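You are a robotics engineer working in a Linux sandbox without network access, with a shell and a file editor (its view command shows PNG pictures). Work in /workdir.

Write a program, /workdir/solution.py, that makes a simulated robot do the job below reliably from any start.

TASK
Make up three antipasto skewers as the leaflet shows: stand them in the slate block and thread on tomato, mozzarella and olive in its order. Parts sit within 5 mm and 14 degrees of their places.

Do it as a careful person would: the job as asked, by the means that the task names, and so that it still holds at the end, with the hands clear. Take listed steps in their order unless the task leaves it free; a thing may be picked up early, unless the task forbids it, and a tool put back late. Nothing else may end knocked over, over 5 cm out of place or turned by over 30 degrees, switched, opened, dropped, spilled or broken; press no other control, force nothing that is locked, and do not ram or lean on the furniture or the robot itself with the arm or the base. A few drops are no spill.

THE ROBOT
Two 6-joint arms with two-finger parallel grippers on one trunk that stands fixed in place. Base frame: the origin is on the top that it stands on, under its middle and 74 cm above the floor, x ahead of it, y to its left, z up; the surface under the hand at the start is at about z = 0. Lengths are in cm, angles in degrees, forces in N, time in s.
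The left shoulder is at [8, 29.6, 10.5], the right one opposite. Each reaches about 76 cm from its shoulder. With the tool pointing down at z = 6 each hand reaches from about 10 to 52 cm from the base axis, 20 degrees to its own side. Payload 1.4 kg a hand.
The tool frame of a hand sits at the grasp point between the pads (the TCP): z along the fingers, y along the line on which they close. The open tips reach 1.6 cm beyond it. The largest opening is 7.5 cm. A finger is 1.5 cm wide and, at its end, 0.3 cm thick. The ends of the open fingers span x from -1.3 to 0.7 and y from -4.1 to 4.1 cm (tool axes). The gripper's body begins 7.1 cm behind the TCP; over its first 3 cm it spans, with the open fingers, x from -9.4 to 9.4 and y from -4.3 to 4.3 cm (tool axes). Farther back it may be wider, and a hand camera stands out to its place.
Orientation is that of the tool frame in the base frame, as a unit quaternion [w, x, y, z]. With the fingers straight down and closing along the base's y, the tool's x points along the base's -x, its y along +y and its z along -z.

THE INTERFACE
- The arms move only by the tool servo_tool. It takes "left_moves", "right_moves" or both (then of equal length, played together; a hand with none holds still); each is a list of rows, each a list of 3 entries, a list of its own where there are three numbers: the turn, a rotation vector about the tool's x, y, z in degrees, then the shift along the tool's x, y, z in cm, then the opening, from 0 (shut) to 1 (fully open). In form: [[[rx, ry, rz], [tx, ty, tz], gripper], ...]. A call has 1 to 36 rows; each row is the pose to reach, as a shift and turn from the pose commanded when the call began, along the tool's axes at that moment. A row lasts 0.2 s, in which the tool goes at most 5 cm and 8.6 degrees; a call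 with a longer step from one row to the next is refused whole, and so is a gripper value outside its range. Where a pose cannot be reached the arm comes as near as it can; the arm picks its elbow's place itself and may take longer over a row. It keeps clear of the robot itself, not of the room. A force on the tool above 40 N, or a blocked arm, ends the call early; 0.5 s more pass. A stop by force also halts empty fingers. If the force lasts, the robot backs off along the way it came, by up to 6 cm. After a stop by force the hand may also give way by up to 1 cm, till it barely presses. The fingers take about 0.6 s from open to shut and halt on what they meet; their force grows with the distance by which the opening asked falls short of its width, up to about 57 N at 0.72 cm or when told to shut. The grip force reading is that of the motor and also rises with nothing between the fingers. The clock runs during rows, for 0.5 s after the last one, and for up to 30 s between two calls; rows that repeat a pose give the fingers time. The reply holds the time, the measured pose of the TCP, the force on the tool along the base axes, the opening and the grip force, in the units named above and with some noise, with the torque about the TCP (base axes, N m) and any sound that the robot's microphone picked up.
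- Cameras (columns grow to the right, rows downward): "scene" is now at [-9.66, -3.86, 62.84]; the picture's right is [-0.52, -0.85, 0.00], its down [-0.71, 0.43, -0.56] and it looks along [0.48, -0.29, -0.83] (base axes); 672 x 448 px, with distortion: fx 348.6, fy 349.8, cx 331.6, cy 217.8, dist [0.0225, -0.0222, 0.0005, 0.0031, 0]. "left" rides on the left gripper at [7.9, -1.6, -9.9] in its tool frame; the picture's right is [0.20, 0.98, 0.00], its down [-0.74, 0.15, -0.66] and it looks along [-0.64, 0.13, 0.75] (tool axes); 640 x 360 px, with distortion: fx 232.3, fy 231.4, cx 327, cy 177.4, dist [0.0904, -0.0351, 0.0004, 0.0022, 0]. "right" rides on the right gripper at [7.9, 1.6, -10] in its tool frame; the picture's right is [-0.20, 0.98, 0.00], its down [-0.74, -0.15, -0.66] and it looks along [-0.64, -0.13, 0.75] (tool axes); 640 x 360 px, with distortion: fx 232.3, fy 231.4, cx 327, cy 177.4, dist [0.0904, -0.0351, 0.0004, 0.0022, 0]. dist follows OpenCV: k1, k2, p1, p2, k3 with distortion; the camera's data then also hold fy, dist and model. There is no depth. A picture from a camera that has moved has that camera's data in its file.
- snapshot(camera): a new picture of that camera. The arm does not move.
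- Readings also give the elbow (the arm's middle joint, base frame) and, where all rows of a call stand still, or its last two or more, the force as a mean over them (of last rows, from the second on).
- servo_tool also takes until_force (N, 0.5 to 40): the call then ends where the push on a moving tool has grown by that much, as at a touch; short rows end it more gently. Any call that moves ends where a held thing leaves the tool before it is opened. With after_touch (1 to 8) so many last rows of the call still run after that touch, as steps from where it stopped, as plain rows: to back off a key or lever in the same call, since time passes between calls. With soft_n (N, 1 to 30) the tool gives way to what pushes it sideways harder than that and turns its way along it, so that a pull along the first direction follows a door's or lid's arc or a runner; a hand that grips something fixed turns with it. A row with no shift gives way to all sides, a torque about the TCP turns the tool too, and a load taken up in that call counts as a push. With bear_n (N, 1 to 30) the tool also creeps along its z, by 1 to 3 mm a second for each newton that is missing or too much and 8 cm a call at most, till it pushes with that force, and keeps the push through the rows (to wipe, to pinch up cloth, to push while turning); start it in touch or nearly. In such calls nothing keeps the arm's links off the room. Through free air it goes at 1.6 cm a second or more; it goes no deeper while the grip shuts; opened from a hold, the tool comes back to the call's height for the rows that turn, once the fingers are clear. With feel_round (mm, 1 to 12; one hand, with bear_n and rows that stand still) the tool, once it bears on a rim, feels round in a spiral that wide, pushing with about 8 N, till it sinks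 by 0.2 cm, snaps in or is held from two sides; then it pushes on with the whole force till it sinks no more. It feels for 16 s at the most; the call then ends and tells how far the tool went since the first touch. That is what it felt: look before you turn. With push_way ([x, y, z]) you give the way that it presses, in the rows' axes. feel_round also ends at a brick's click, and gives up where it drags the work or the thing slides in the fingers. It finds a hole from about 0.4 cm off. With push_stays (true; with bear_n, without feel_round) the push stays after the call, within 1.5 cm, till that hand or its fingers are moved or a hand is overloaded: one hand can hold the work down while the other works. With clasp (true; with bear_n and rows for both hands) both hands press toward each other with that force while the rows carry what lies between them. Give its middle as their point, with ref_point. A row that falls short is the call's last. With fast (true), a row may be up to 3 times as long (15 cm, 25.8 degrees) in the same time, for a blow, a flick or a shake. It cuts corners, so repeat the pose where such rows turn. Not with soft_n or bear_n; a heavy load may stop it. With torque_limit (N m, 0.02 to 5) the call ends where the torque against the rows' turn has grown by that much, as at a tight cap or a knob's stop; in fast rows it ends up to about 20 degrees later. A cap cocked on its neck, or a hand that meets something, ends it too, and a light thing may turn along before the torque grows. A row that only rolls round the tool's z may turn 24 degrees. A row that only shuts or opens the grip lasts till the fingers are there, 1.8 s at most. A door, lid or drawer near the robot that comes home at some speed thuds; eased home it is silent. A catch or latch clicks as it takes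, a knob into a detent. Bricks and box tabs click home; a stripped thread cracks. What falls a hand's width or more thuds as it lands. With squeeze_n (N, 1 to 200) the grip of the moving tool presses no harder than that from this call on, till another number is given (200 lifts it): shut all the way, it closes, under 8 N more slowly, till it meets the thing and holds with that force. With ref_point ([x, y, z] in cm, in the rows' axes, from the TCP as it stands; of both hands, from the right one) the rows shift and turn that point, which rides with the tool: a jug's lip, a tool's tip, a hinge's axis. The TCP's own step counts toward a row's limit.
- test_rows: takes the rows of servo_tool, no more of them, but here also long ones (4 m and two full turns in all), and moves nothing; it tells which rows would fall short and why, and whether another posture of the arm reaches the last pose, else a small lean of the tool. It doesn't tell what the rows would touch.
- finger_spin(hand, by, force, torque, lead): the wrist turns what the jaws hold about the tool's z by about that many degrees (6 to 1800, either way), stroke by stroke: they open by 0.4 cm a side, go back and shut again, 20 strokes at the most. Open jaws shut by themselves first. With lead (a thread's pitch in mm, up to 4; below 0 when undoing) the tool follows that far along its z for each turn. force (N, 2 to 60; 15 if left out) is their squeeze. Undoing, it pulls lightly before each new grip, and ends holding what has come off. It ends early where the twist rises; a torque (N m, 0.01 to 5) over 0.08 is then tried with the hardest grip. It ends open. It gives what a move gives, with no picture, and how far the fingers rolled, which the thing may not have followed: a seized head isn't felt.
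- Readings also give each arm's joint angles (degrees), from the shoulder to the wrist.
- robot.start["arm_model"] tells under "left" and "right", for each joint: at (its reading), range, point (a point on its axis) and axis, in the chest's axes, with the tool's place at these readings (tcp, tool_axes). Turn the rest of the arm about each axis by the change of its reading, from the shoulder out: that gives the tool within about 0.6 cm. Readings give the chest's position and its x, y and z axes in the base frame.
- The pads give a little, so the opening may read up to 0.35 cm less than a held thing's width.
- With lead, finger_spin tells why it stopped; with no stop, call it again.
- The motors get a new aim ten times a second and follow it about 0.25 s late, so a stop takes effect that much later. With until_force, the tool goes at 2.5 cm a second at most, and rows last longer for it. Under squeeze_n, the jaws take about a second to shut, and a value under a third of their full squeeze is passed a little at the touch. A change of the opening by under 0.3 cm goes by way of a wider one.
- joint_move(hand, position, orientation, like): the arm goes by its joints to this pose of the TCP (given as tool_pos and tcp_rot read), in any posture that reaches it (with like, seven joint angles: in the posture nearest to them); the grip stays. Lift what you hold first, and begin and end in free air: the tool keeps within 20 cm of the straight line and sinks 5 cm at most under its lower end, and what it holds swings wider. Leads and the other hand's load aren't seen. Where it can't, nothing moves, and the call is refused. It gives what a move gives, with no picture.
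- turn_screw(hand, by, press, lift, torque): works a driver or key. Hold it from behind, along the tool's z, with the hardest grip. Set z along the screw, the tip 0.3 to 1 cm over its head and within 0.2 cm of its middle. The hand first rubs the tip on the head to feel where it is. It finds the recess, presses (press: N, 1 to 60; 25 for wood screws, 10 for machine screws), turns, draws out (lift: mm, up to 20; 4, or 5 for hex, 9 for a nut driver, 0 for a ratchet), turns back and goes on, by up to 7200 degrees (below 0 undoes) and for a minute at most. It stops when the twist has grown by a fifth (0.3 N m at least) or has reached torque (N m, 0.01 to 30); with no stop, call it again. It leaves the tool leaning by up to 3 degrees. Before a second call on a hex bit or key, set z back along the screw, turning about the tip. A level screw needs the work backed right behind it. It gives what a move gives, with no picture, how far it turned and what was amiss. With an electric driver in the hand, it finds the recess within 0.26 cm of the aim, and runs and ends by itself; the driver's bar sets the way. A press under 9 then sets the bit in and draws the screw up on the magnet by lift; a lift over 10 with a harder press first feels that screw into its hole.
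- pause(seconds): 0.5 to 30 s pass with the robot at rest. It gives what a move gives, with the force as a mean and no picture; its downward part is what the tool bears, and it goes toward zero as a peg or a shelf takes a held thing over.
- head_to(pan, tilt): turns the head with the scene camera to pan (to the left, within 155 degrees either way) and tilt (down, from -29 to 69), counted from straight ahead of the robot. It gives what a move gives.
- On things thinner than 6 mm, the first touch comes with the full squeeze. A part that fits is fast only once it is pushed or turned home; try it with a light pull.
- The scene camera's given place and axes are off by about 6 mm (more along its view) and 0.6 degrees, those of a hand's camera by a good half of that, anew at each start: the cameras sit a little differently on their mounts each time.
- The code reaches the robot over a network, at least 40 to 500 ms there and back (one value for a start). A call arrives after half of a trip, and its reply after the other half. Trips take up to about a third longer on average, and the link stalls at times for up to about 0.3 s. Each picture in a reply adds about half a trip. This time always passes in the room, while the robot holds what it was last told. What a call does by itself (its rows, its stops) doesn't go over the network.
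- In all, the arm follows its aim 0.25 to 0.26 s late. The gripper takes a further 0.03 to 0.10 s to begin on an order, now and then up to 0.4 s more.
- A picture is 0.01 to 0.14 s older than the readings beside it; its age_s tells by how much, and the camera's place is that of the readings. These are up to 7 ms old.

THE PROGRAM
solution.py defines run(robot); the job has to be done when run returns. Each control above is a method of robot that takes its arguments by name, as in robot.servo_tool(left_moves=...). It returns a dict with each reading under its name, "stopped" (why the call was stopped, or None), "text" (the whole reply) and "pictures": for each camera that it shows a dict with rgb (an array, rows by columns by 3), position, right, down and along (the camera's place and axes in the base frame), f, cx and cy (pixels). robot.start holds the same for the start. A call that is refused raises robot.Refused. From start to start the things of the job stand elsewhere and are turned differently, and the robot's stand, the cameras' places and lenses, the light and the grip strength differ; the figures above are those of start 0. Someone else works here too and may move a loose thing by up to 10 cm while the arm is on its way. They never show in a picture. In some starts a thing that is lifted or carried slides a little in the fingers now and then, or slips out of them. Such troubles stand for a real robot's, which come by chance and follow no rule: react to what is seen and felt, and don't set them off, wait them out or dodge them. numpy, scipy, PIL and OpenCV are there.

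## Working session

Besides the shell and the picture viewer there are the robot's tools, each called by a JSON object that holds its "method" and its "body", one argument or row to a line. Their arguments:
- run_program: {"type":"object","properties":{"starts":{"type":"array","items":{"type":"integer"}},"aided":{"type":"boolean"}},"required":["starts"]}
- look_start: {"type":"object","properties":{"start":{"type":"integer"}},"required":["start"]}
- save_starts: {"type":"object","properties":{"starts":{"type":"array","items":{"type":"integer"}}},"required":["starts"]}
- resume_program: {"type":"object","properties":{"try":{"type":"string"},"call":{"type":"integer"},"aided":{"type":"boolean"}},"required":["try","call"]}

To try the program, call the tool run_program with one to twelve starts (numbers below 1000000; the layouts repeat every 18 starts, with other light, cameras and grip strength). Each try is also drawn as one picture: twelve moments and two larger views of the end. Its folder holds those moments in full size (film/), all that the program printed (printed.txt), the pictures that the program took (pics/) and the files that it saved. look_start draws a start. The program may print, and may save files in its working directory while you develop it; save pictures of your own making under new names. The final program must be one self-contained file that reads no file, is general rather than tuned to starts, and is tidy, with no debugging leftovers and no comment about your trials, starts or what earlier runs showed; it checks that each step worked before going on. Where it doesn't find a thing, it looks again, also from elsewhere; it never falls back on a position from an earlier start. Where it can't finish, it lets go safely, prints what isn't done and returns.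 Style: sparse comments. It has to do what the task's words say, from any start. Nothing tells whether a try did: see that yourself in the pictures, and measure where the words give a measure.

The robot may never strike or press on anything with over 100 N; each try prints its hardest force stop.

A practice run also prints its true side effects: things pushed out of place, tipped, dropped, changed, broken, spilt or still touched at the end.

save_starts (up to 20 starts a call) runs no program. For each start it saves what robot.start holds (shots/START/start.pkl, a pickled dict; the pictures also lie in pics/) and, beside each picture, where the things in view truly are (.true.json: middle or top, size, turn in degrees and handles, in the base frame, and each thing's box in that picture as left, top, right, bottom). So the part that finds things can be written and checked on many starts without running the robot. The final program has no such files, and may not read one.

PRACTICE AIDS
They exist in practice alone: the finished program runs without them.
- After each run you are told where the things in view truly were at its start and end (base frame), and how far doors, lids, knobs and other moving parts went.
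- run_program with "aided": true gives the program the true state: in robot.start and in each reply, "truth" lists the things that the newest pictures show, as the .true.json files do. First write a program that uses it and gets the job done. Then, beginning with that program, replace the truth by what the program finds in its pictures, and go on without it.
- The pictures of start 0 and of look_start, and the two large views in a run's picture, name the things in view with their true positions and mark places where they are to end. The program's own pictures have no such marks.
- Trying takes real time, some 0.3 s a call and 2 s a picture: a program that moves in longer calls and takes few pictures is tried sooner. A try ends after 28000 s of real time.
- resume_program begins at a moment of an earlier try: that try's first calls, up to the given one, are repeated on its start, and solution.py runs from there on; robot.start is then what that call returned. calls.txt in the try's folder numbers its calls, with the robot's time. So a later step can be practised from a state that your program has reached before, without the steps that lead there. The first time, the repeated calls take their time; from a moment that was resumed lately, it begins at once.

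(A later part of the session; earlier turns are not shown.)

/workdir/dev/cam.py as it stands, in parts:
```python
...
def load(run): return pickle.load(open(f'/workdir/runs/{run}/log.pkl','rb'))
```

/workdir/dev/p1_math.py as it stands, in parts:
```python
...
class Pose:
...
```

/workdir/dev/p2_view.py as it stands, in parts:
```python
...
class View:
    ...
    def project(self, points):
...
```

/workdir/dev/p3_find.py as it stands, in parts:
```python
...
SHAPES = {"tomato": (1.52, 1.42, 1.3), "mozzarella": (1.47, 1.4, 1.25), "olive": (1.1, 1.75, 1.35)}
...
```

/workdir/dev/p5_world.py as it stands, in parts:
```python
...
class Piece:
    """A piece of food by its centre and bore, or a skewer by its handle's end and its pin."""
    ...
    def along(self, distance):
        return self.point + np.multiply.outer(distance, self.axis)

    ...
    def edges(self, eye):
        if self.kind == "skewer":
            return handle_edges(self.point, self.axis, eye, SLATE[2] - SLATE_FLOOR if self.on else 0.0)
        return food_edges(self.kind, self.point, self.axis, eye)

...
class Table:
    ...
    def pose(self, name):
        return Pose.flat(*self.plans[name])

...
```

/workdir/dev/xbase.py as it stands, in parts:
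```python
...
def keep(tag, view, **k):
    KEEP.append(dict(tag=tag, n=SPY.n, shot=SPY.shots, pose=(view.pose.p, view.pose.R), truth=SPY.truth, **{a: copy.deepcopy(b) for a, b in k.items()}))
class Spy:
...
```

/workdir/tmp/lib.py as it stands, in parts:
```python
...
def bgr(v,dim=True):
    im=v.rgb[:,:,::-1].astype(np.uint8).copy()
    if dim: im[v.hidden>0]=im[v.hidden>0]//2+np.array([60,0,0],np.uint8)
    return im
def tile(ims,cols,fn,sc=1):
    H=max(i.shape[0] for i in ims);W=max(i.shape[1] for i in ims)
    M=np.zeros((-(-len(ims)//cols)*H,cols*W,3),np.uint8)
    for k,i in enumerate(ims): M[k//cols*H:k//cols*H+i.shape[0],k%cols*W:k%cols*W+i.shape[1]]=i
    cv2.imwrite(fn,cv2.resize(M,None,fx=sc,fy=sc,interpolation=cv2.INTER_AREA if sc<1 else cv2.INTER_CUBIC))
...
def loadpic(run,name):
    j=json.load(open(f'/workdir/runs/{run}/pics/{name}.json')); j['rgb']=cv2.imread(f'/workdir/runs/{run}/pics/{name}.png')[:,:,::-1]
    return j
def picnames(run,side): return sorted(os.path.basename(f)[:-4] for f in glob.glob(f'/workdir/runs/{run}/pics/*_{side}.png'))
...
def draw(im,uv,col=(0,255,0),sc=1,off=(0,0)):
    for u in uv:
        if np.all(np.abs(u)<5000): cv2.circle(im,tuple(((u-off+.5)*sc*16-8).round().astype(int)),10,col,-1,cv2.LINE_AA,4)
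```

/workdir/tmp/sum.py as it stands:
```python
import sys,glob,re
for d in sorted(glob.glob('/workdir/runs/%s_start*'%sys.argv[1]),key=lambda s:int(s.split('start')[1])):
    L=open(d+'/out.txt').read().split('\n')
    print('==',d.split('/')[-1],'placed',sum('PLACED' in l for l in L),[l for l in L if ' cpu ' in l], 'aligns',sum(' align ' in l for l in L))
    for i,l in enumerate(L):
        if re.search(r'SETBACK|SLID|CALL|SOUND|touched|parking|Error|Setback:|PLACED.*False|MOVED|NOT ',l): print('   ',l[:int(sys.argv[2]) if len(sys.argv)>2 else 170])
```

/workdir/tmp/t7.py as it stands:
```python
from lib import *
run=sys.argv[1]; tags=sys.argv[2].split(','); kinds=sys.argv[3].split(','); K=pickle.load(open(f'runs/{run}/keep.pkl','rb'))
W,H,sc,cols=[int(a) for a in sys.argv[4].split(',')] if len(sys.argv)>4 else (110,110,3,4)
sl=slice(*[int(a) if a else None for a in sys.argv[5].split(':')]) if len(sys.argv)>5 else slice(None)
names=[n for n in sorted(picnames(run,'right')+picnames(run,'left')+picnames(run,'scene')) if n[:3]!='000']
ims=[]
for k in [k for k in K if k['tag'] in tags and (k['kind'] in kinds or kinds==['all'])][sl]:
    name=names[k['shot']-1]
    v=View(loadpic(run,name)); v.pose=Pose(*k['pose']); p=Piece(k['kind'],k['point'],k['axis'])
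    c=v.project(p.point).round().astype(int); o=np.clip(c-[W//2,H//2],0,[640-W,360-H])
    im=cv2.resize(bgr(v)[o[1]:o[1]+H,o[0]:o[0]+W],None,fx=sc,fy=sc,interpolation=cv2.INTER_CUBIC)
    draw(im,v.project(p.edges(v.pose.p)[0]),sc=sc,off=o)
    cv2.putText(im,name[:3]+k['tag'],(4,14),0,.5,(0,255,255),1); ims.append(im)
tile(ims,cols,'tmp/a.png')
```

{"method": "run_program", "body": {
  "starts": [0,2,6,9],
  "aided": true
}}

```text
start 0: the program ran to its end; ended at 711 s after 410 calls; force stops 0; side effects: none; picture: runs/015_start0/film.png
truly, at the start (base frame, cm): cherry tomato middle [10.0, -1.1, 1.3], turned -43.0 degrees; mozzarella ball middle [40.8, -20.7, 1.3], turned 137.0 degrees; pitted olive middle [32.0, -12.2, 1.4], turned 120.0 degrees; buffet skewer middle [52.7, -43.5, 7.3], turned -45.0 degrees; pitted olive middle [19.8, -23.2, 1.4], turned 9.0 degrees; mozzarella ball middle [4.8, -14.0, 1.3], turned -89.0 degrees; cherry tomato middle [25.7, -35.1, 1.3], turned 53.0 degrees; buffet skewer middle [56.6, -47.4, 7.3], turned -45.0 degrees; cherry tomato middle [25.4, 5.4, 1.3], turned 105.0 degrees; mozzarella ball middle [33.2, -2.8, 1.3], turned -59.0 degrees; pitted olive middle [9.6, -16.0, 1.4], turned -54.0 degrees; slate block middle [36.4, -27.2, 1.4], turned -45.0 degrees; mozzarella tub middle [38.0, 30.9, 3.8], turned -54.0 degrees; green olives jar middle [27.9, 42.1, 8.0], turned -38.0 degrees; leaflet middle [59.9, -15.3, 13.3], turned -49.0 degrees; beech board middle [21.2, -8.5, 0.6], turned -45.0 degrees
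truly, at the end (base frame, cm): buffet skewer middle [36.4, -27.2, 7.7], turned -27.0 degrees; cherry tomato middle [31.1, -21.9, 5.9], turned 154.0 degrees; mozzarella ball middle [31.2, -21.8, 8.5], turned 122.0 degrees; pitted olive middle [41.7, -32.6, 11.1], turned 161.0 degrees; buffet skewer middle [41.7, -32.5, 7.7], turned -33.0 degrees; pitted olive middle [19.8, -23.2, 1.4], turned 9.0 degrees; mozzarella ball middle [36.6, -27.2, 8.6], turned -146.0 degrees; cherry tomato middle [36.5, -27.1, 11.1], turned 73.0 degrees; buffet skewer middle [31.1, -21.9, 7.7], turned -7.0 degrees; cherry tomato middle [41.6, -32.4, 5.9], turned 39.0 degrees; mozzarella ball middle [41.8, -32.6, 8.5], turned -109.0 degrees; pitted olive middle [36.3, -27.1, 6.0], turned -101.0 degrees; green olives jar middle [27.9, 42.1, 8.0], turned -38.0 degrees; mozzarella tub middle [38.0, 30.9, 3.8], turned -54.0 degrees; slate block middle [36.4, -27.2, 1.4], turned -45.0 degrees; beech board middle [21.2, -8.5, 0.6], turned -45.0 degrees

start 2: the program ran to its end; ended at 964 s after 655 calls; force stops 0; side effects: none; picture: runs/015_start2/film.png
truly, at the start (base frame, cm): cherry tomato middle [42.3, -13.9, 1.3], turned 142.0 degrees; mozzarella ball middle [13.2, 3.5, 1.3], turned 167.0 degrees; pitted olive middle [19.1, -11.9, 2.6], turned 40.0 degrees; buffet skewer middle [52.7, -43.5, 7.3], turned -45.0 degrees; pitted olive middle [35.9, -10.7, 1.1], turned 156.0 degrees; mozzarella ball middle [10.2, -16.7, 1.3], turned -103.0 degrees; cherry tomato middle [32.2, -1.6, 1.3], turned -136.0 degrees; buffet skewer middle [56.6, -47.4, 7.3], turned -45.0 degrees; cherry tomato middle [29.1, 3.3, 1.3], turned -138.0 degrees; mozzarella ball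 middle [18.4, -23.1, 1.3], turned -180.0 degrees; pitted olive middle [4.7, -12.4, 1.4], turned -178.0 degrees; mozzarella tub middle [38.0, 30.9, 3.8], turned -54.0 degrees; slate block middle [36.4, -27.2, 1.4], turned -45.0 degrees; green olives jar middle [27.9, 42.1, 8.0], turned -38.0 degrees; beech board middle [21.2, -8.5, 0.6], turned -45.0 degrees; leaflet middle [65.1, -7.5, 13.3], turned -56.0 degrees
truly, at the end (base frame, cm): buffet skewer middle [41.7, -32.5, 7.7], turned -36.0 degrees; cherry tomato middle [23.6, -29.2, 1.5], turned 10.0 degrees; mozzarella ball middle [6.8, 4.0, 1.3], turned 167.0 degrees; pitted olive middle [32.6, -24.4, 4.1], turned 102.0 degrees; buffet skewer middle [42.5, -29.4, 3.4], turned 71.0 degrees; pitted olive middle [20.6, -27.3, 1.1], turned 89.0 degrees; mozzarella ball middle [31.1, -21.9, 8.5], turned -156.0 degrees; cherry tomato middle [31.1, -21.8, 5.9], turned -168.0 degrees; buffet skewer middle [31.1, -21.9, 7.7], turned -9.0 degrees; cherry tomato middle [41.8, -32.5, 5.9], turned 163.0 degrees; mozzarella ball middle [41.8, -32.5, 8.5], turned 178.0 degrees; pitted olive middle [41.6, -32.5, 11.1], turned 107.0 degrees; green olives jar middle [27.9, 42.1, 8.0], turned -38.0 degrees; mozzarella tub middle [38.0, 30.9, 3.8], turned -54.0 degrees; slate block middle [36.4, -27.2, 1.4], turned -45.0 degrees; beech board middle [21.2, -8.5, 0.6], turned -45.0 degrees

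start 6: the program ran to its end; ended at 320 s after 192 calls; force stops 0; side effects: sk cheese2 is still touched; picture: runs/015_start6/film.png
truly, at the start (base frame, cm): buffet skewer middle [24.0, 14.8, 7.3], turned -135.0 degrees; cherry tomato middle [52.1, 41.6, 2.5], turned -104.0 degrees; mozzarella ball middle [65.7, 38.3, 1.3], turned -56.0 degrees; pitted olive middle [45.6, 18.7, 1.4], turned -101.0 degrees; buffet skewer middle [20.2, 11.0, 7.3], turned -135.0 degrees; pitted olive middle [33.3, 9.1, 1.4], turned -138.0 degrees; mozzarella ball middle [40.3, 15.6, 1.3], turned 73.0 degrees; cherry tomato middle [52.2, 29.4, 1.3], turned 115.0 degrees; buffet skewer middle [16.3, 7.1, 7.3], turned -135.0 degrees; cherry tomato middle [36.2, 46.1, 1.3], turned 53.0 degrees; mozzarella ball middle [41.6, 21.7, 1.3], turned 60.0 degrees; pitted olive middle [40.1, 42.9, 1.4], turned 82.0 degrees; balsamic bottle middle [25.4, -42.4, 11.8], turned -132.0 degrees; leaflet middle [60.6, 5.9, 13.3], turned -130.0 degrees; beech board middle [54.4, 47.2, 0.6], turned -126.0 degrees; slate block middle [36.4, 27.2, 1.4], turned -135.0 degrees
truly, at the end (base frame, cm): buffet skewer middle [41.7, 32.5, 7.7], turned -89.0 degrees; cherry tomato middle [31.1, 22.0, 5.9], turned -134.0 degrees; mozzarella ball middle [65.7, 38.3, 1.3], turned -56.0 degrees; pitted olive middle [45.6, 18.7, 1.4], turned -101.0 degrees; buffet skewer middle [31.1, 22.0, 7.7], turned -99.0 degrees; pitted olive middle [36.5, 27.2, 6.0], turned -106.0 degrees; mozzarella ball middle [40.3, 15.6, 1.3], turned 73.0 degrees; cherry tomato middle [52.2, 29.4, 1.3], turned 115.0 degrees; buffet skewer middle [36.5, 27.3, 7.7], turned -73.0 degrees; cherry tomato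 middle [41.9, 32.5, 5.9], turned 28.0 degrees; mozzarella ball middle [41.6, 21.7, 24.5], turned 60.0 degrees; pitted olive middle [40.1, 42.9, 1.4], turned 82.0 degrees; slate block middle [36.4, 27.2, 1.4], turned -135.0 degrees; balsamic bottle middle [25.4, -42.4, 11.8], turned -132.0 degrees; leaflet middle [60.6, 5.9, 13.3], turned -130.0 degrees; beech board middle [54.4, 47.2, 0.6], turned -126.0 degrees

start 9: the program ran to its end; ended at 516 s after 296 calls; force stops 0; side effects: none; picture: runs/015_start9/film.png
truly, at the start (base frame, cm): cherry tomato middle [31.8, -5.3, 1.3], turned 117.0 degrees; mozzarella ball middle [48.1, -22.1, 1.3], turned 170.0 degrees; pitted olive middle [26.0, -32.2, 1.4], turned -151.0 degrees; pitted olive middle [37.5, -39.0, 1.4], turned -94.0 degrees; mozzarella ball middle [34.2, -35.5, 1.3], turned -144.0 degrees; cherry tomato middle [13.6, -2.5, 1.3], turned 22.0 degrees; buffet skewer middle [56.6, -47.4, 7.3], turned -45.0 degrees; cherry tomato middle [38.7, -13.9, 1.3], turned 11.0 degrees; mozzarella ball middle [11.0, -17.5, 1.3], turned -83.0 degrees; pitted olive middle [28.5, 1.5, 1.4], turned 102.0 degrees; slate block middle [36.4, -27.2, 1.4], turned -45.0 degrees; mozzarella tub middle [38.0, 30.9, 3.8], turned -54.0 degrees; green olives jar middle [27.9, 42.1, 8.0], turned -38.0 degrees; leaflet middle [54.6, -5.8, 13.3], turned -45.0 degrees; beech board middle [21.3, -9.6, 0.6], turned -46.0 degrees
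truly, at the end (base frame, cm): buffet skewer middle [41.7, -32.5, 7.7], turned -37.0 degrees; cherry tomato middle [41.8, -32.4, 5.9], turned 69.0 degrees; mozzarella ball middle [36.6, -27.2, 8.6], turned 174.0 degrees; pitted olive middle [36.3, -27.2, 6.0], turned -126.0 degrees; buffet skewer middle [36.4, -27.2, 7.7], turned -25.0 degrees; pitted olive middle [41.6, -32.4, 11.1], turned -81.0 degrees; mozzarella ball middle [41.9, -32.5, 8.5], turned -158.0 degrees; cherry tomato middle [36.4, -27.2, 11.1], turned -107.0 degrees; buffet skewer middle [31.1, -21.9, 7.7], turned -10.0 degrees; cherry tomato middle [31.1, -21.9, 5.9], turned 1.0 degrees; mozzarella ball middle [31.2, -21.9, 8.5], turned -97.0 degrees; pitted olive middle [31.2, -21.8, 11.1], turned 66.0 degrees; green olives jar middle [27.9, 42.1, 8.0], turned -38.0 degrees; mozzarella tub middle [38.0, 30.9, 3.8], turned -54.0 degrees; slate block middle [36.4, -27.2, 1.4], turned -45.0 degrees; beech board middle [21.3, -9.6, 0.6], turned -46.0 degrees
```

```bash
cd /workdir; python3 tmp/sum.py 015
```

```text
== 015_start0 placed 11 ['410 cpu 108.93702194 pictures 130'] aligns 20
    117 SETBACK there is no room to grasp the olive
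    254 SETBACK the hand was stopped before the olive: fell short
    316 SETBACK the hand was stopped before the olive: fell short
    332 SETBACK the hand was stopped before the olive: fell short
    349 SETBACK the hand was stopped before the olive: fell short
    367 SETBACK the hand was stopped before the olive: fell short
    385 SETBACK the hand was stopped before the olive: fell short
    401 SETBACK the hand was stopped before the olive: fell short
    <run_path>.Setback: the olive could not be put in place
== 015_start2 placed 12 ['655 cpu 124.059680125 pictures 186'] aligns 71
    76 SLID [ 1.54 -0.25 13.47] [-0.13  0.01 -0.99] 0.6904761904761905 29
    76 SLID [ 2.74 -0.03  8.75] [-0.3  -0.01 -0.95] 0.9047619047619048 38
    88 SLID [ 1.74 -0.48 12.75] [-0.1   0.02 -1.  ] 0.6428571428571429 27
    88 SLID [ 2.67 -0.11 11.08] [-0.18 -0.   -0.98] 0.7619047619047619 32
    88 SLID [ 2.82 -0.03  8.42] [-0.28  0.01 -0.96] 0.9047619047619048 38
    95 touched 2.7 3.2742894366319866 [ 0.18 -0.01 -0.3 ]
    104 SLID [ 2.49 -0.17 11.49] [-0.18  0.   -0.98] 0.7380952380952381 31
    104 SLID [ 2.42 -0.15 10.02] [-0.2   0.01 -0.98] 0.8809523809523809 37
    199 PLACED olive 1 False
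    268 PLACED mozzarella 1 False
    277 SETBACK the mozzarella is not in the hand
    328 touched 15.75 15.46546018651175 [-0.28  0.06  0.19]
    367 PLACED tomato 1 False
    369 SETBACK the olive is no longer where it was
    389 SLID [ 0.14 -0.16  0.43] [0.98 0.01 0.18] 0.8421052631578947 16
    389 SETBACK there is no room to put the olive down
    412 touched 15.75 15.68139967194744 [-0.13 -0.02  0.05]
    425 touched 15.75 15.629342037434148 [-0.13 -0.06  0.08]
    437 touched 15.75 15.781124242534274 [ 0.03  0.   -0.02]
    446 touched 15.75 15.71731701079626 [-0.03 -0.    0.02]
    452 touched 15.75 15.83542309221783 [ 0.08  0.01 -0.06]
    458 touched 15.75 15.701929018284059 [-0.05 -0.01  0.03]
    471 touched 15.75 15.744450871348976 [-0.01 -0.    0.  ]
    482 touched 15.75 15.770400732561633 [ 0.02  0.   -0.01]
    484 SETBACK the olive would not go onto the pin
    492 touched 15.75 15.727863186161809 [-0.02 -0.    0.02]
    500 touched 15.75 15.780593797162787 [ 0.03  0.   -0.02]
    508 touched 15.75 15.708628069910084 [-0.04 -0.01  0.03]
    514 touched 15.75 15.761528006001306 [ 0.01  0.   -0.01]
    521 touched 15.75 15.757863388879198 [ 0.01  0.   -0.01]
    527 touched 15.75 15.816298791221964 [ 0.06  0.01 -0.05]
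    549 touched 15.75 15.678071004116653 [-0.07 -0.01  0.05]
    558 touched 15.75 15.756832589619423 [ 0.01  0.   -0.  ]
    560 SETBACK the olive would not go onto the pin
    567 touched 15.75 15.738692483799262 [-0.01 -0.    0.01]
    576 touched 15.75 15.763399095154378 [ 0.01  0.   -0.01]
    592 touched 15.75 15.739235676809084 [-0.01 -0.    0.01]
    599 touched 15.75 15.746175626518255 [-0. -0.  0.]
    606 touched 15.75 15.806135067326395 [ 0.05  0.01 -0.04]
    612 touched 15.75 15.705893354232296 [-0.04 -0.01  0.03]
    620 touched 15.75 15.78448134004899 [ 0.03  0.01 -0.02]
    627 touched 15.75 15.72794243283566 [-0.02 -0.    0.02]
    629 SETBACK the olive would not go onto the pin
    642 touched 15.75 15.885520306283608 [ 0.27  0.09 -0.09]
    648 SLID [0.72 0.18 0.48] [-0.54  0.39 -0.74] 0.7368421052631579 14
    648 SLID [0.61 0.14 0.47] [-0.56  0.36 -0.74] 0.8888888888888888 16
    652 PLACED olive 2 False
== 015_start6 placed 6 ['192 cpu 50.433032939 pictures 62'] aligns 15
    44 SLID [ 3.03  0.15 11.72] [-0.25  0.   -0.97] 0.6904761904761905 29
    44 SLID [2.79 0.08 8.68] [-0.3   0.   -0.95] 0.9047619047619048 38
    50 SLID [ 2.71  0.33 12.51] [-0.18 -0.03 -0.98] 0.6666666666666666 28
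    50 SLID [ 3.15  0.07 10.42] [-0.27  0.01 -0.96] 0.7857142857142857 33
    50 SLID [2.84 0.06 8.51] [-0.29 -0.   -0.96] 0.9047619047619048 38
    57 touched 2.7 2.9772770886928726 [ 0.13 -0.02 -0.19]
    151 SLID [ 0.36 -0.25  0.1 ] [-0.15 -0.59 -0.79] 0.7272727272727273 8
    151 SLID [-0.73 -0.09  2.1 ] [-0.12 -0.62 -0.78] 0.8461538461538461 11
    186 SETBACK the mozzarella sits badly in the hand
    187 SETBACK the mozzarella sits badly in the hand
    188 SETBACK the mozzarella sits badly in the hand
    189 SETBACK the mozzarella sits badly in the hand
    190 SETBACK the mozzarella sits badly in the hand
    191 SETBACK the mozzarella sits badly in the hand
    <run_path>.Setback: the mozzarella could not be put in place
== 015_start9 placed 12 ['296 cpu 79.27430061499999 pictures 99'] aligns 19
    281 touched 15.75 15.534430086688486 [-0.26 -0.03  0.15]
```

View /workdir/runs/015_start9/film.png

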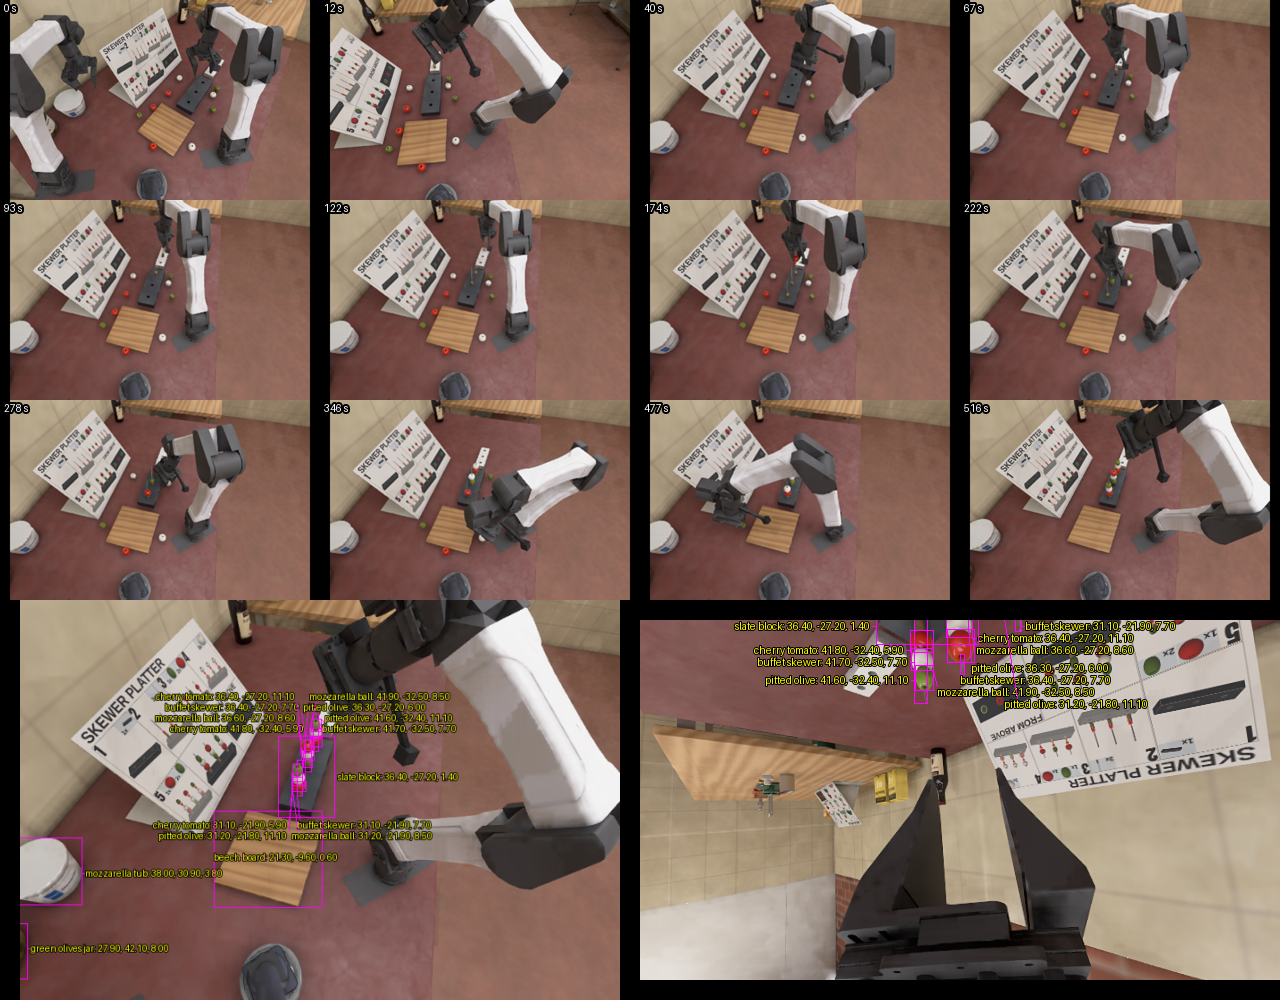

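```bash
cd /workdir; grep -v "audit\|  grasp" runs/015_start2/out.txt | awk '$1>=62 && $1<=200' | cut -c1-210
```

```text
67     sight slate 92 91 1.2
67     sight holder 98 94 0.8
67   regard skewer 0.74 31 moved [0.27 0.   0.01] depth -0.11 at [ 3.03 -0.02  8.95] 0.19 bore 
67 align [-0.32  0.03 -0.23] 
71     sight slate 90 89 1.3
71     sight holder 100 96 0.6
71   regard skewer 0.74 31 moved [0.38 0.02 0.08] depth -0.05 at [ 3.41 -0.    9.03] 0.19 bore 
71 align [-0.33  0.03 -0.22] 
76     sight slate 89 88 0.7
76     sight holder 100 98 0.7
76 SLID [ 1.54 -0.25 13.47] [-0.13  0.01 -0.99] 0.6904761904761905 29
76 SLID [ 2.74 -0.03  8.75] [-0.3  -0.01 -0.95] 0.9047619047619048 38
76   regard skewer 0.9 38 moved [-0.67 -0.03 -0.29] depth -0.14 at [ 2.74 -0.03  8.75] 0.19 bore 
76 align [ 0.64 -0.01  0.55] 
79     sight slate 91 90 0.5
79     sight holder 98 98 0.6
79   regard skewer 0.86 36 moved [0.41 0.05 0.05] depth -0.06 at [3.15 0.02 8.8 ] 0.19 bore 
79 align [-0.31  0.03 -0.24] 
84     sight slate 87 86 0.3
84     sight holder 97 96 0.3
84   regard skewer 0.74 31 moved [0.37 0.08 0.14] depth 0.07 at [3.52 0.1  8.94] 0.19 bore 
84 align [-0.34  0.03 -0.21] 
88     sight slate 86 84 0.7
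88     sight holder 97 96 0.5
88 SLID [ 1.74 -0.48 12.75] [-0.1   0.02 -1.  ] 0.6428571428571429 27
88 SLID [ 2.67 -0.11 11.08] [-0.18 -0.   -0.98] 0.7619047619047619 32
88 SLID [ 2.82 -0.03  8.42] [-0.28  0.01 -0.96] 0.9047619047619048 38
88   regard skewer 0.9 38 moved [-0.7  -0.13 -0.53] depth -0.16 at [ 2.82 -0.03  8.42] 0.19 bore 
88 align [ 0.53 -0.07  0.75] 
93     sight slate 54 54 0.3
93     sight holder 98 98 0.3
93   regard skewer 0.9 38 moved [ 0. -0. -0.] depth -0.0 at [ 2.83 -0.03  8.41] 0.19 bore 
93 align [ 0.07 -0.09  0.05] 
95     sight slate 52 52 0.6
95     sight holder 98 96 0.7
95 down stopped in row 4 (right hand): the force on the tool changed by as much as was asked; the commanded pose now lies on the row's line, as far along as the tool got [-0.12 -0.1   2.27]
95 touched 2.7 3.2742894366319866 [ 0.18 -0.01 -0.3 ]
102     sight slate 89 87 0.7
102     sight holder 98 98 0.4
102   regard skewer 0.95 40 moved [ 0.01  0.   -0.01] depth -0.15 at [ 2.74 -0.06  8.74] 0.19 bore 
102 align [-0.08  0.14 -0.17] 
104     sight slate 93 91 0.8
104     sight holder 99 99 0.5
104 SLID [ 2.49 -0.17 11.49] [-0.18  0.   -0.98] 0.7380952380952381 31
104 SLID [ 2.42 -0.15 10.02] [-0.2   0.01 -0.98] 0.8809523809523809 37
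104   regard skewer 0.88 37 moved [-0.32 -0.09  1.29] depth 0.1 at [ 2.42 -0.15 10.02] 0.19 bore 
104 align [ 0.7  -0.01 -1.12] 
110     sight slate 52 51 0.7
110     sight holder 96 94 0.6
110   regard skewer 0.83 35 moved [ 0.04  0.01 -0.12] depth -0.13 at [ 2.46 -0.14  9.9 ] 0.19 bore 
110 align [0.01 0.05 0.06] 
112     sight slate 45 45 0.3
112     sight holder 96 96 0.8
112 down stopped in row 7 (right hand): the force on the tool changed by as much as was asked; the commanded pose now lies on the row's line, as far along as the tool got [-0.08  0.12  0.86]
116     sight slate 45 42 0.5
116     sight holder 98 89 0.6
116 there skewer 20 0.61 True [ 0.07 -0.1  -0.08] (array([ 42.5, -29.4,   3.4]), 90)
116 PLACED skewer 1 True
118     sight holder 35 34 0.9
118 there skewer 30 0.91 True [0.03 0.01 0.05] (array([ 56.6, -47.4,   7.3]), 0)
120     sight holder 19 19 0.7
125     sight holder 14 14 1.2
125   regard skewer 0.93 39 moved [ 0.11  0.14 -0.26] depth -0.29 at [ 4.31 -0.02  8.07] 0.21 bore 
131     sight slate 114 111 1.9
131     sight holder 104 95 2.1
131   regard skewer 1.0 42 moved [-0.1  -0.01  0.06] depth 0.17 at [ 4.21 -0.03  8.13] 0.21 bore 
131 align [ 0.02 -0.08 -0.05] 
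134     sight slate 115 112 1.6
134     sight holder 104 95 1.7
134   regard skewer 1.0 42 moved [-0.02  0.    0.03] depth 0.08 at [ 4.2  -0.03  8.16] 0.21 bore 
134 align [ 0.06  0.06 -0.07] 
136     sight slate 114 111 1.3
136     sight holder 104 98 2.0
136   regard skewer 1.0 42 moved [-0.01  0.    0.01] depth 0.04 at [ 4.18 -0.03  8.16] 0.21 bore 
136 align [-0.02  0.02  0.  ] 
138     sight slate 119 118 1.7
138     sight holder 104 96 1.5
138 down stopped in row 9 (right hand): the force on the tool changed by as much as was asked; the commanded pose now lies on the row's line, as far along as the tool got [-0.02  0.03  0.11]
142     sight slate 116 113 0.7
142     sight holder 105 100 1.4
142 there skewer 31 0.94 True [ 0.09  0.07 -0.01] (array([ 31.1, -21.9,   7.7]), 0)
142 PLACED skewer 2 True
144 examine tomato True [29.59  3.8   1.27] [0.03 0.   1.  ] 1.2 (array([29.1,  3.3,  1.3]), 0)
146 hover True [29.66  3.87  1.36] (array([29.1,  3.3,  1.3]), 0)
148 hover True [29.63  3.84  1.45] (array([29.1,  3.3,  1.3]), 0)
152   regard tomato 1.0 17 moved [ 0.14 -0.06 -0.23] depth -0.26 at [-0.04 -0.05  0.42] 2.96 bore (0.74, 3.6, -2.1)
158     sight slate 27 25 0.6
158     sight holder 57 57 0.6
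158   regard tomato 1.0 18 moved [-0.    0.03 -0.06] depth -0.09 at [-0.05 -0.02  0.37] 2.96 bore (0.64, -0.4, -3.7)
158 align [ 0.05 -0.    0.13] ('TRUE off', array([-0.08, -0.12,  2.2 ]), 'err', array([ 0.13,  0.13, -0.07]), 1)
160     sight slate 29 27 0.7
160     sight holder 105 101 1.0
160   regard tomato 1.0 17 moved [ 0.02 -0.   -0.02] depth -0.07 at [-0.03 -0.02  0.35] 2.96 bore (0.69, 1.4, -3.8)
160 onto None -2.169689610380299 [ 1.1 -0.3  1.3] (array([ 41.7, -32.5,  13.6]), 1)
161 lowered None 8.727675974247914 [ 0.2 -0.4  1. ]
164     sight slate 28 25 0.8
164     sight holder 77 74 0.7
164 there tomato 36 1.0 True [ 0.11  0.03 -0.01] (array([ 41.8, -32.5,   5.9]), 0)
164 PLACED tomato 0 True
166     sight slate 105 104 3.1
166 examine olive True [ 19.44 -11.64   2.62] [-0.01 -0.04  1.  ] 1.47 (array([ 19.1, -11.9,   2.6]), 0)
168     sight slate 90 88 3.5
168 hover True [ 19.48 -11.6    2.58] (array([ 19.1, -11.9,   2.6]), 0)
170     sight slate 70 70 3.4
170 hover False [ 19.48 -11.6    2.58] (array([ 19.1, -11.9,   2.6]), 0)
174     sight slate 72 72 2.8
174   regard olive 1.0 17 moved [-0.09 -0.12  0.07] depth 0.12 at [-0.21 -0.05  0.81] 2.16 bore (0.48, 3.5, 1.1)
178     sight slate 64 60 2.6
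178     sight holder 104 104 0.6
178   regard olive 1.0 16 moved [ 0.    0.01 -0.  ] depth -0.01 at [-0.2  -0.04  0.8 ] 2.16 bore (0.37, 3.0, 28.9)
178 align [0.07 0.1  0.25] ('TRUE off', array([-5.74,  5.04,  2.4 ]), 'err', array([ 5.8 , -4.94, -0.1 ]), 2)
183     sight slate 72 68 3.8
183     sight holder 105 105 0.3
183   regard olive 0.93 14 moved [0.03 0.28 0.08] depth 0.03 at [-0.17  0.24  0.89] 2.15 bore (0.3, 9.4, -15.6)
183 align [0.01 0.22 0.11] ('TRUE off', array([-3.73,  6.51,  2.1 ]), 'err', array([ 3.81, -6.3 ,  0.06]), 31)
188     sight slate 38 35 0.3
188     sight holder 99 98 1.6
188   regard olive 0.82 14 moved [-0.02 -0.32 -0.04] depth 0.05 at [-0.19 -0.07  0.85] 2.15 bore (0.57, -9.4, 0.9)
188 align [-0.04 -0.22 -0.05] ('TRUE off', array([-6.38,  4.09,  2.  ]), 'err', array([ 6.38, -4.32,  0.  ]), 20)
193     sight slate 60 57 1.4
193     sight holder 104 101 0.8
193   regard olive 1.0 16 moved [-0.02  0.07  0.  ] depth 0.01 at [-0.2  -0.01  0.85] 2.15 bore (0.22, 5.9, 28.5)
193 align [-0.01  0.07  0.13] ('TRUE off', array([-5.72,  5.07,  2.2 ]), 'err', array([ 5.7 , -4.99, -0.02]), 4)
195     sight slate 69 66 1.1
195     sight holder 102 102 0.5
195   regard olive 0.94 15 moved [0.   0.01 0.  ] depth 0.01 at [-0.2   0.    0.85] 2.15 bore (0.28, -0.0, 28.8)
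195 onto None -2.3499665748795078 [1.3 0.2 2. ] (array([ 36.3, -27.1,  13.5]), 3)
196 lowered None 8.74933055936914 [-0.5 -0.5  1.1]
199     sight slate 76 73 1.1
199     sight holder 104 103 1.1
199 there olive 14 0.39 False [-0.01 -0.07  0.06] (array([ 33.1, -24.8,   4.1]), 180)
199 PLACED olive 1 False
```

```bash
cd /workdir; sed -i 's/+picnames(run,.scene.)) if n\[:3\]!=.000.\]/+picnames(run,"scene"),key=lambda n:int(n.split("_")[0])) if n[:3]!="000"]/' tmp/t7.py; sed -i "s/p=Piece(k\['kind'\],k\['point'\],k\['axis'\])/p=Piece(k['kind'],k['point'],k['axis'],on=k.get('on'))/; s/c=v.project(p.point)/c=v.project(p.along(1.7 if p.kind=='skewer' else 0))/; s/name\[:3\]+k\['tag'\]/str(k['n'])+k['tag']/" tmp/t7.py; PYTHONPATH=$PYTHONPATH:tmp python3 tmp/t7.py 015_start2 held,there skewer 80,80,3,6 4:22
```

```text
(no output)
```

View /workdir/tmp/a.png

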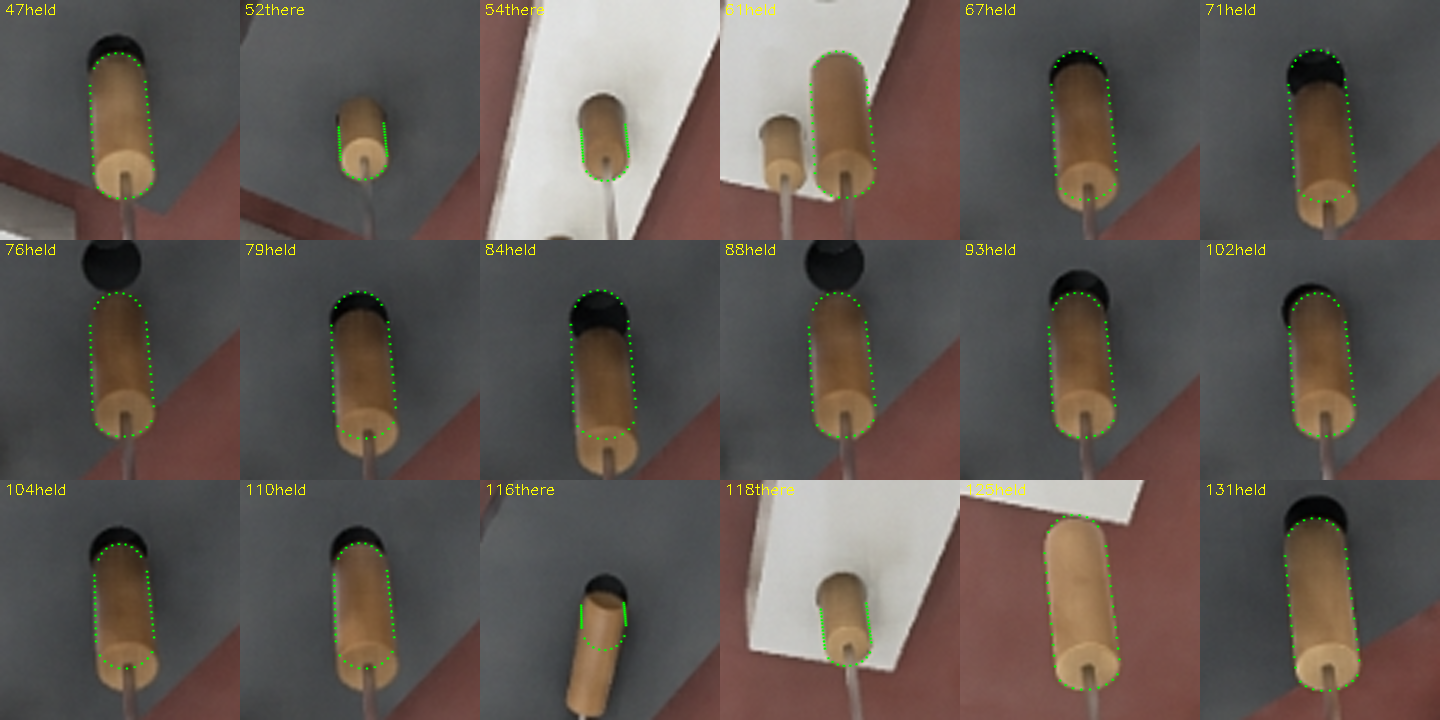

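```bash
cd /workdir; cat > tmp/t7.py <<'E'
from lib import *
# usage: runs tags kinds W,H,scale,cols nlo:nhi[:step]
tags=sys.argv[2].split(','); kinds=sys.argv[3].split(',')
W,H,sc,cols=[float(a) for a in sys.argv[4].split(',')]; W,H,cols=int(W),int(H),int(cols)
rng=[int(a) for a in sys.argv[5].split(':')] if len(sys.argv)>5 else [0,9999]
ims=[]
for run in sys.argv[1].split(','):
  for k in [k for k in kept(run) if k['tag'] in tags and (k['kind'] in kinds or kinds==['all']) and rng[0]<=k['n']<=rng[1]][::rng[2] if len(rng)>2 else 1]:
    v=keptview(run,k); p=Piece(k['kind'],k['point'],k['axis'],on=k.get('on'))
    c=v.project(p.along(1.7 if p.kind=='skewer' else 0)).round().astype(int); o=np.clip(c-[W//2,H//2],0,[640-W,360-H])
    im=cv2.resize(bgr(v)[o[1]:o[1]+H,o[0]:o[0]+W],None,fx=sc,fy=sc,interpolation=cv2.INTER_CUBIC)
    draw(im,v.project(p.edges(v.pose.p)[0]),sc=sc,off=o)
    if p.kind!='skewer': draw(im,v.project(p.along(np.array([SHAPES[p.kind][2]-.08]))),(255,255,0),sc=sc,off=o)
    cv2.putText(im,str(k['n'])+k['tag'],(4,14),0,.5,(0,255,255),1); ims.append(im)
tile(ims,cols,'tmp/a.png')
E
cat >> tmp/lib.py <<'E'
import functools
@functools.cache
def kept(run): return pickle.load(open(f'/workdir/runs/{run}/keep.pkl','rb'))
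@functools.cache
def shotnames(run): return [n for n in sorted(picnames(run,'right')+picnames(run,'left')+picnames(run,'scene'),key=lambda n:int(n.split('_')[0])) if n[:4]!='000_']
def keptview(run,k):
    v=View(loadpic(run,shotnames(run)[k['shot']-1])); v.pose=Pose(*k['pose'])
    if 'hidden' in k: v.hidden=np.unpackbits(k['hidden']).reshape(v.hidden.shape)*np.uint8(255)
    return v
E
sed -i 's/truth=SPY.truth, \*\*{a/truth=SPY.truth, hidden=np.packbits(view.hidden > 0), **{a/' dev/xbase.py
PYTHONPATH=$PYTHONPATH:tmp python3 tmp/t7.py 015_start2,015_start6 held tomato,olive,mozzarella 90,80,2,8 140:420; grep -v "audit\|  grasp\|sight" runs/015_start2/out.txt | awk '$1>=269 && $1<=290' | cut -c1-210;  grep -v "audit\|  grasp\|sight" runs/015_start6/out.txt | awk '$1>=135 && $1<=190' | cut -c1-210
```

```text
270 examine mozzarella True [13.45  4.18  1.48] [-0.02 -0.07  1.  ] 1.46 (array([13.2,  3.5,  1.3]), 0)
272 hover True [13.5   4.31  1.52] (array([13.2,  3.5,  1.3]), 0)
274 hover False [13.5   4.31  1.52] (array([6.8, 4. , 1.3]), 0)
277 SETBACK the mozzarella is not in the hand
287 examine mozzarella True [ 39.86 -10.38   1.32] [-0.05 -0.06  1.  ] 1.42 (array([ 39.5, -10.6,   1.3]), 0)
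289 hover True [ 39.86 -10.35   1.41] (array([ 39.5, -10.6,   1.3]), 0)
136 examine olive True [32.96  9.19  1.37] [-0.01  0.02  1.  ] 1.4 (array([33.3,  9.1,  1.4]), 0)
138 hover True [32.97  9.2   1.33] (array([33.3,  9.1,  1.4]), 0)
140 hover True [33.07  9.14  1.24] (array([33.3,  9.1,  1.4]), 0)
146   regard olive 1.0 18 moved [-0.1   0.09 -0.02] depth 0.06 at [-0.19  0.11  0.77] 2.18 bore (0.58, 5.5, 5.7)
149   regard olive 0.94 15 moved [ 0.   -0.01 -0.01] depth -0.02 at [-0.18  0.11  0.76] 2.18 bore (0.53, -10.6, -34.8)
149 align [-0.01 -0.01  0.  ] ('TRUE off', array([-0.3 , -0.08,  2.2 ]), 'err', array([ 0.29,  0.08, -0.15]), 2)
151 SLID [ 0.36 -0.25  0.1 ] [-0.15 -0.59 -0.79] 0.7272727272727273 8
151 SLID [-0.73 -0.09  2.1 ] [-0.12 -0.62 -0.78] 0.8461538461538461 11
151   regard olive 0.85 11 moved [-0.54 -0.2   1.34] depth 0.01 at [-0.73 -0.09  2.1 ] 2.18 bore (0.23, 71.1, 28.4)
151 onto None -3.4517451699406507 [ 2.5 -0.5  2.8] (array([36.3, 27.4, 13.5]), 2)
152 lowered None 8.4788303354184 [ 0.6 -1.4  1.8]
155 there olive 32 0.89 True [ 0.1  -0.05  0.01] (array([36.5, 27.2,  6. ]), 0)
155 PLACED olive 1 True
157 examine tomato True [35.76 46.28  1.35] [-0.01 -0.    1.  ] 1.84 (array([36.2, 46.1,  1.3]), 0)
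159 hover True [35.73 46.24  1.39] (array([36.2, 46.1,  1.3]), 0)
161 hover False [35.73 46.24  1.39] (array([36.2, 46.1,  1.3]), 0)
165   regard tomato 0.94 15 moved [ 0.18  0.01 -0.26] depth -0.31 at [0.08 0.03 0.64] 2.86 bore (0.72, -0.5, 4.4)
168   regard tomato 1.0 16 moved [ 0.01  0.01 -0.02] depth -0.04 at [0.09 0.04 0.62] 2.86 bore (0.69, 2.8, 1.2)
168 align [-0.06  0.1  -0.16] ('TRUE off', array([0.12, 0.07, 1.7 ]), 'err', array([-0.16,  0.04,  0.14]), 1)
170   regard tomato 1.0 16 moved [ 0.01  0.   -0.01] depth -0.04 at [0.1  0.04 0.61] 2.86 bore (0.7, 2.5, 0.0)
170 align [0.03 0.06 0.01] ('TRUE off', array([ 0.19, -0.05,  1.9 ]), 'err', array([-0.15,  0.1 ,  0.11]), 0)
172   regard tomato 1.0 16 moved [-0.   -0.   -0.01] depth -0.03 at [0.1  0.04 0.6 ] 2.86 bore (0.67, 1.0, 1.6)
172 onto None -2.687259294730554 [1.5 0.5 0.7] (array([41.9, 32.7, 12.8]), 1)
173 lowered None 8.828395045289733 [ 3.5 -0.9  0.7]
176 there tomato 36 1.0 True [0.12 0.05 0.05] (array([41.9, 32.5,  5.9]), 0)
176 PLACED tomato 2 True
178 examine mozzarella True [41.28 21.78  1.25] [-0.06  0.06  1.  ] 1.37 (array([41.6, 21.7,  1.3]), 0)
180 hover True [41.28 21.79  1.29] (array([41.6, 21.7,  1.3]), 0)
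182       searched slate 40 36 [-0. -0. -0.]
182 hover True [41.18 21.8   1.36] (array([41.6, 21.7,  1.3]), 0)
186   regard mozzarella 0.84 16 moved [-0.35  0.14  0.23] depth 0.41 at [-0.42  0.15  1.03] 2.91 bore (0.68, -11.5, 4.2)
186 SETBACK the mozzarella sits badly in the hand
187 SETBACK the mozzarella sits badly in the hand
188 SETBACK the mozzarella sits badly in the hand
189 SETBACK the mozzarella sits badly in the hand
190 SETBACK the mozzarella sits badly in the hand
```

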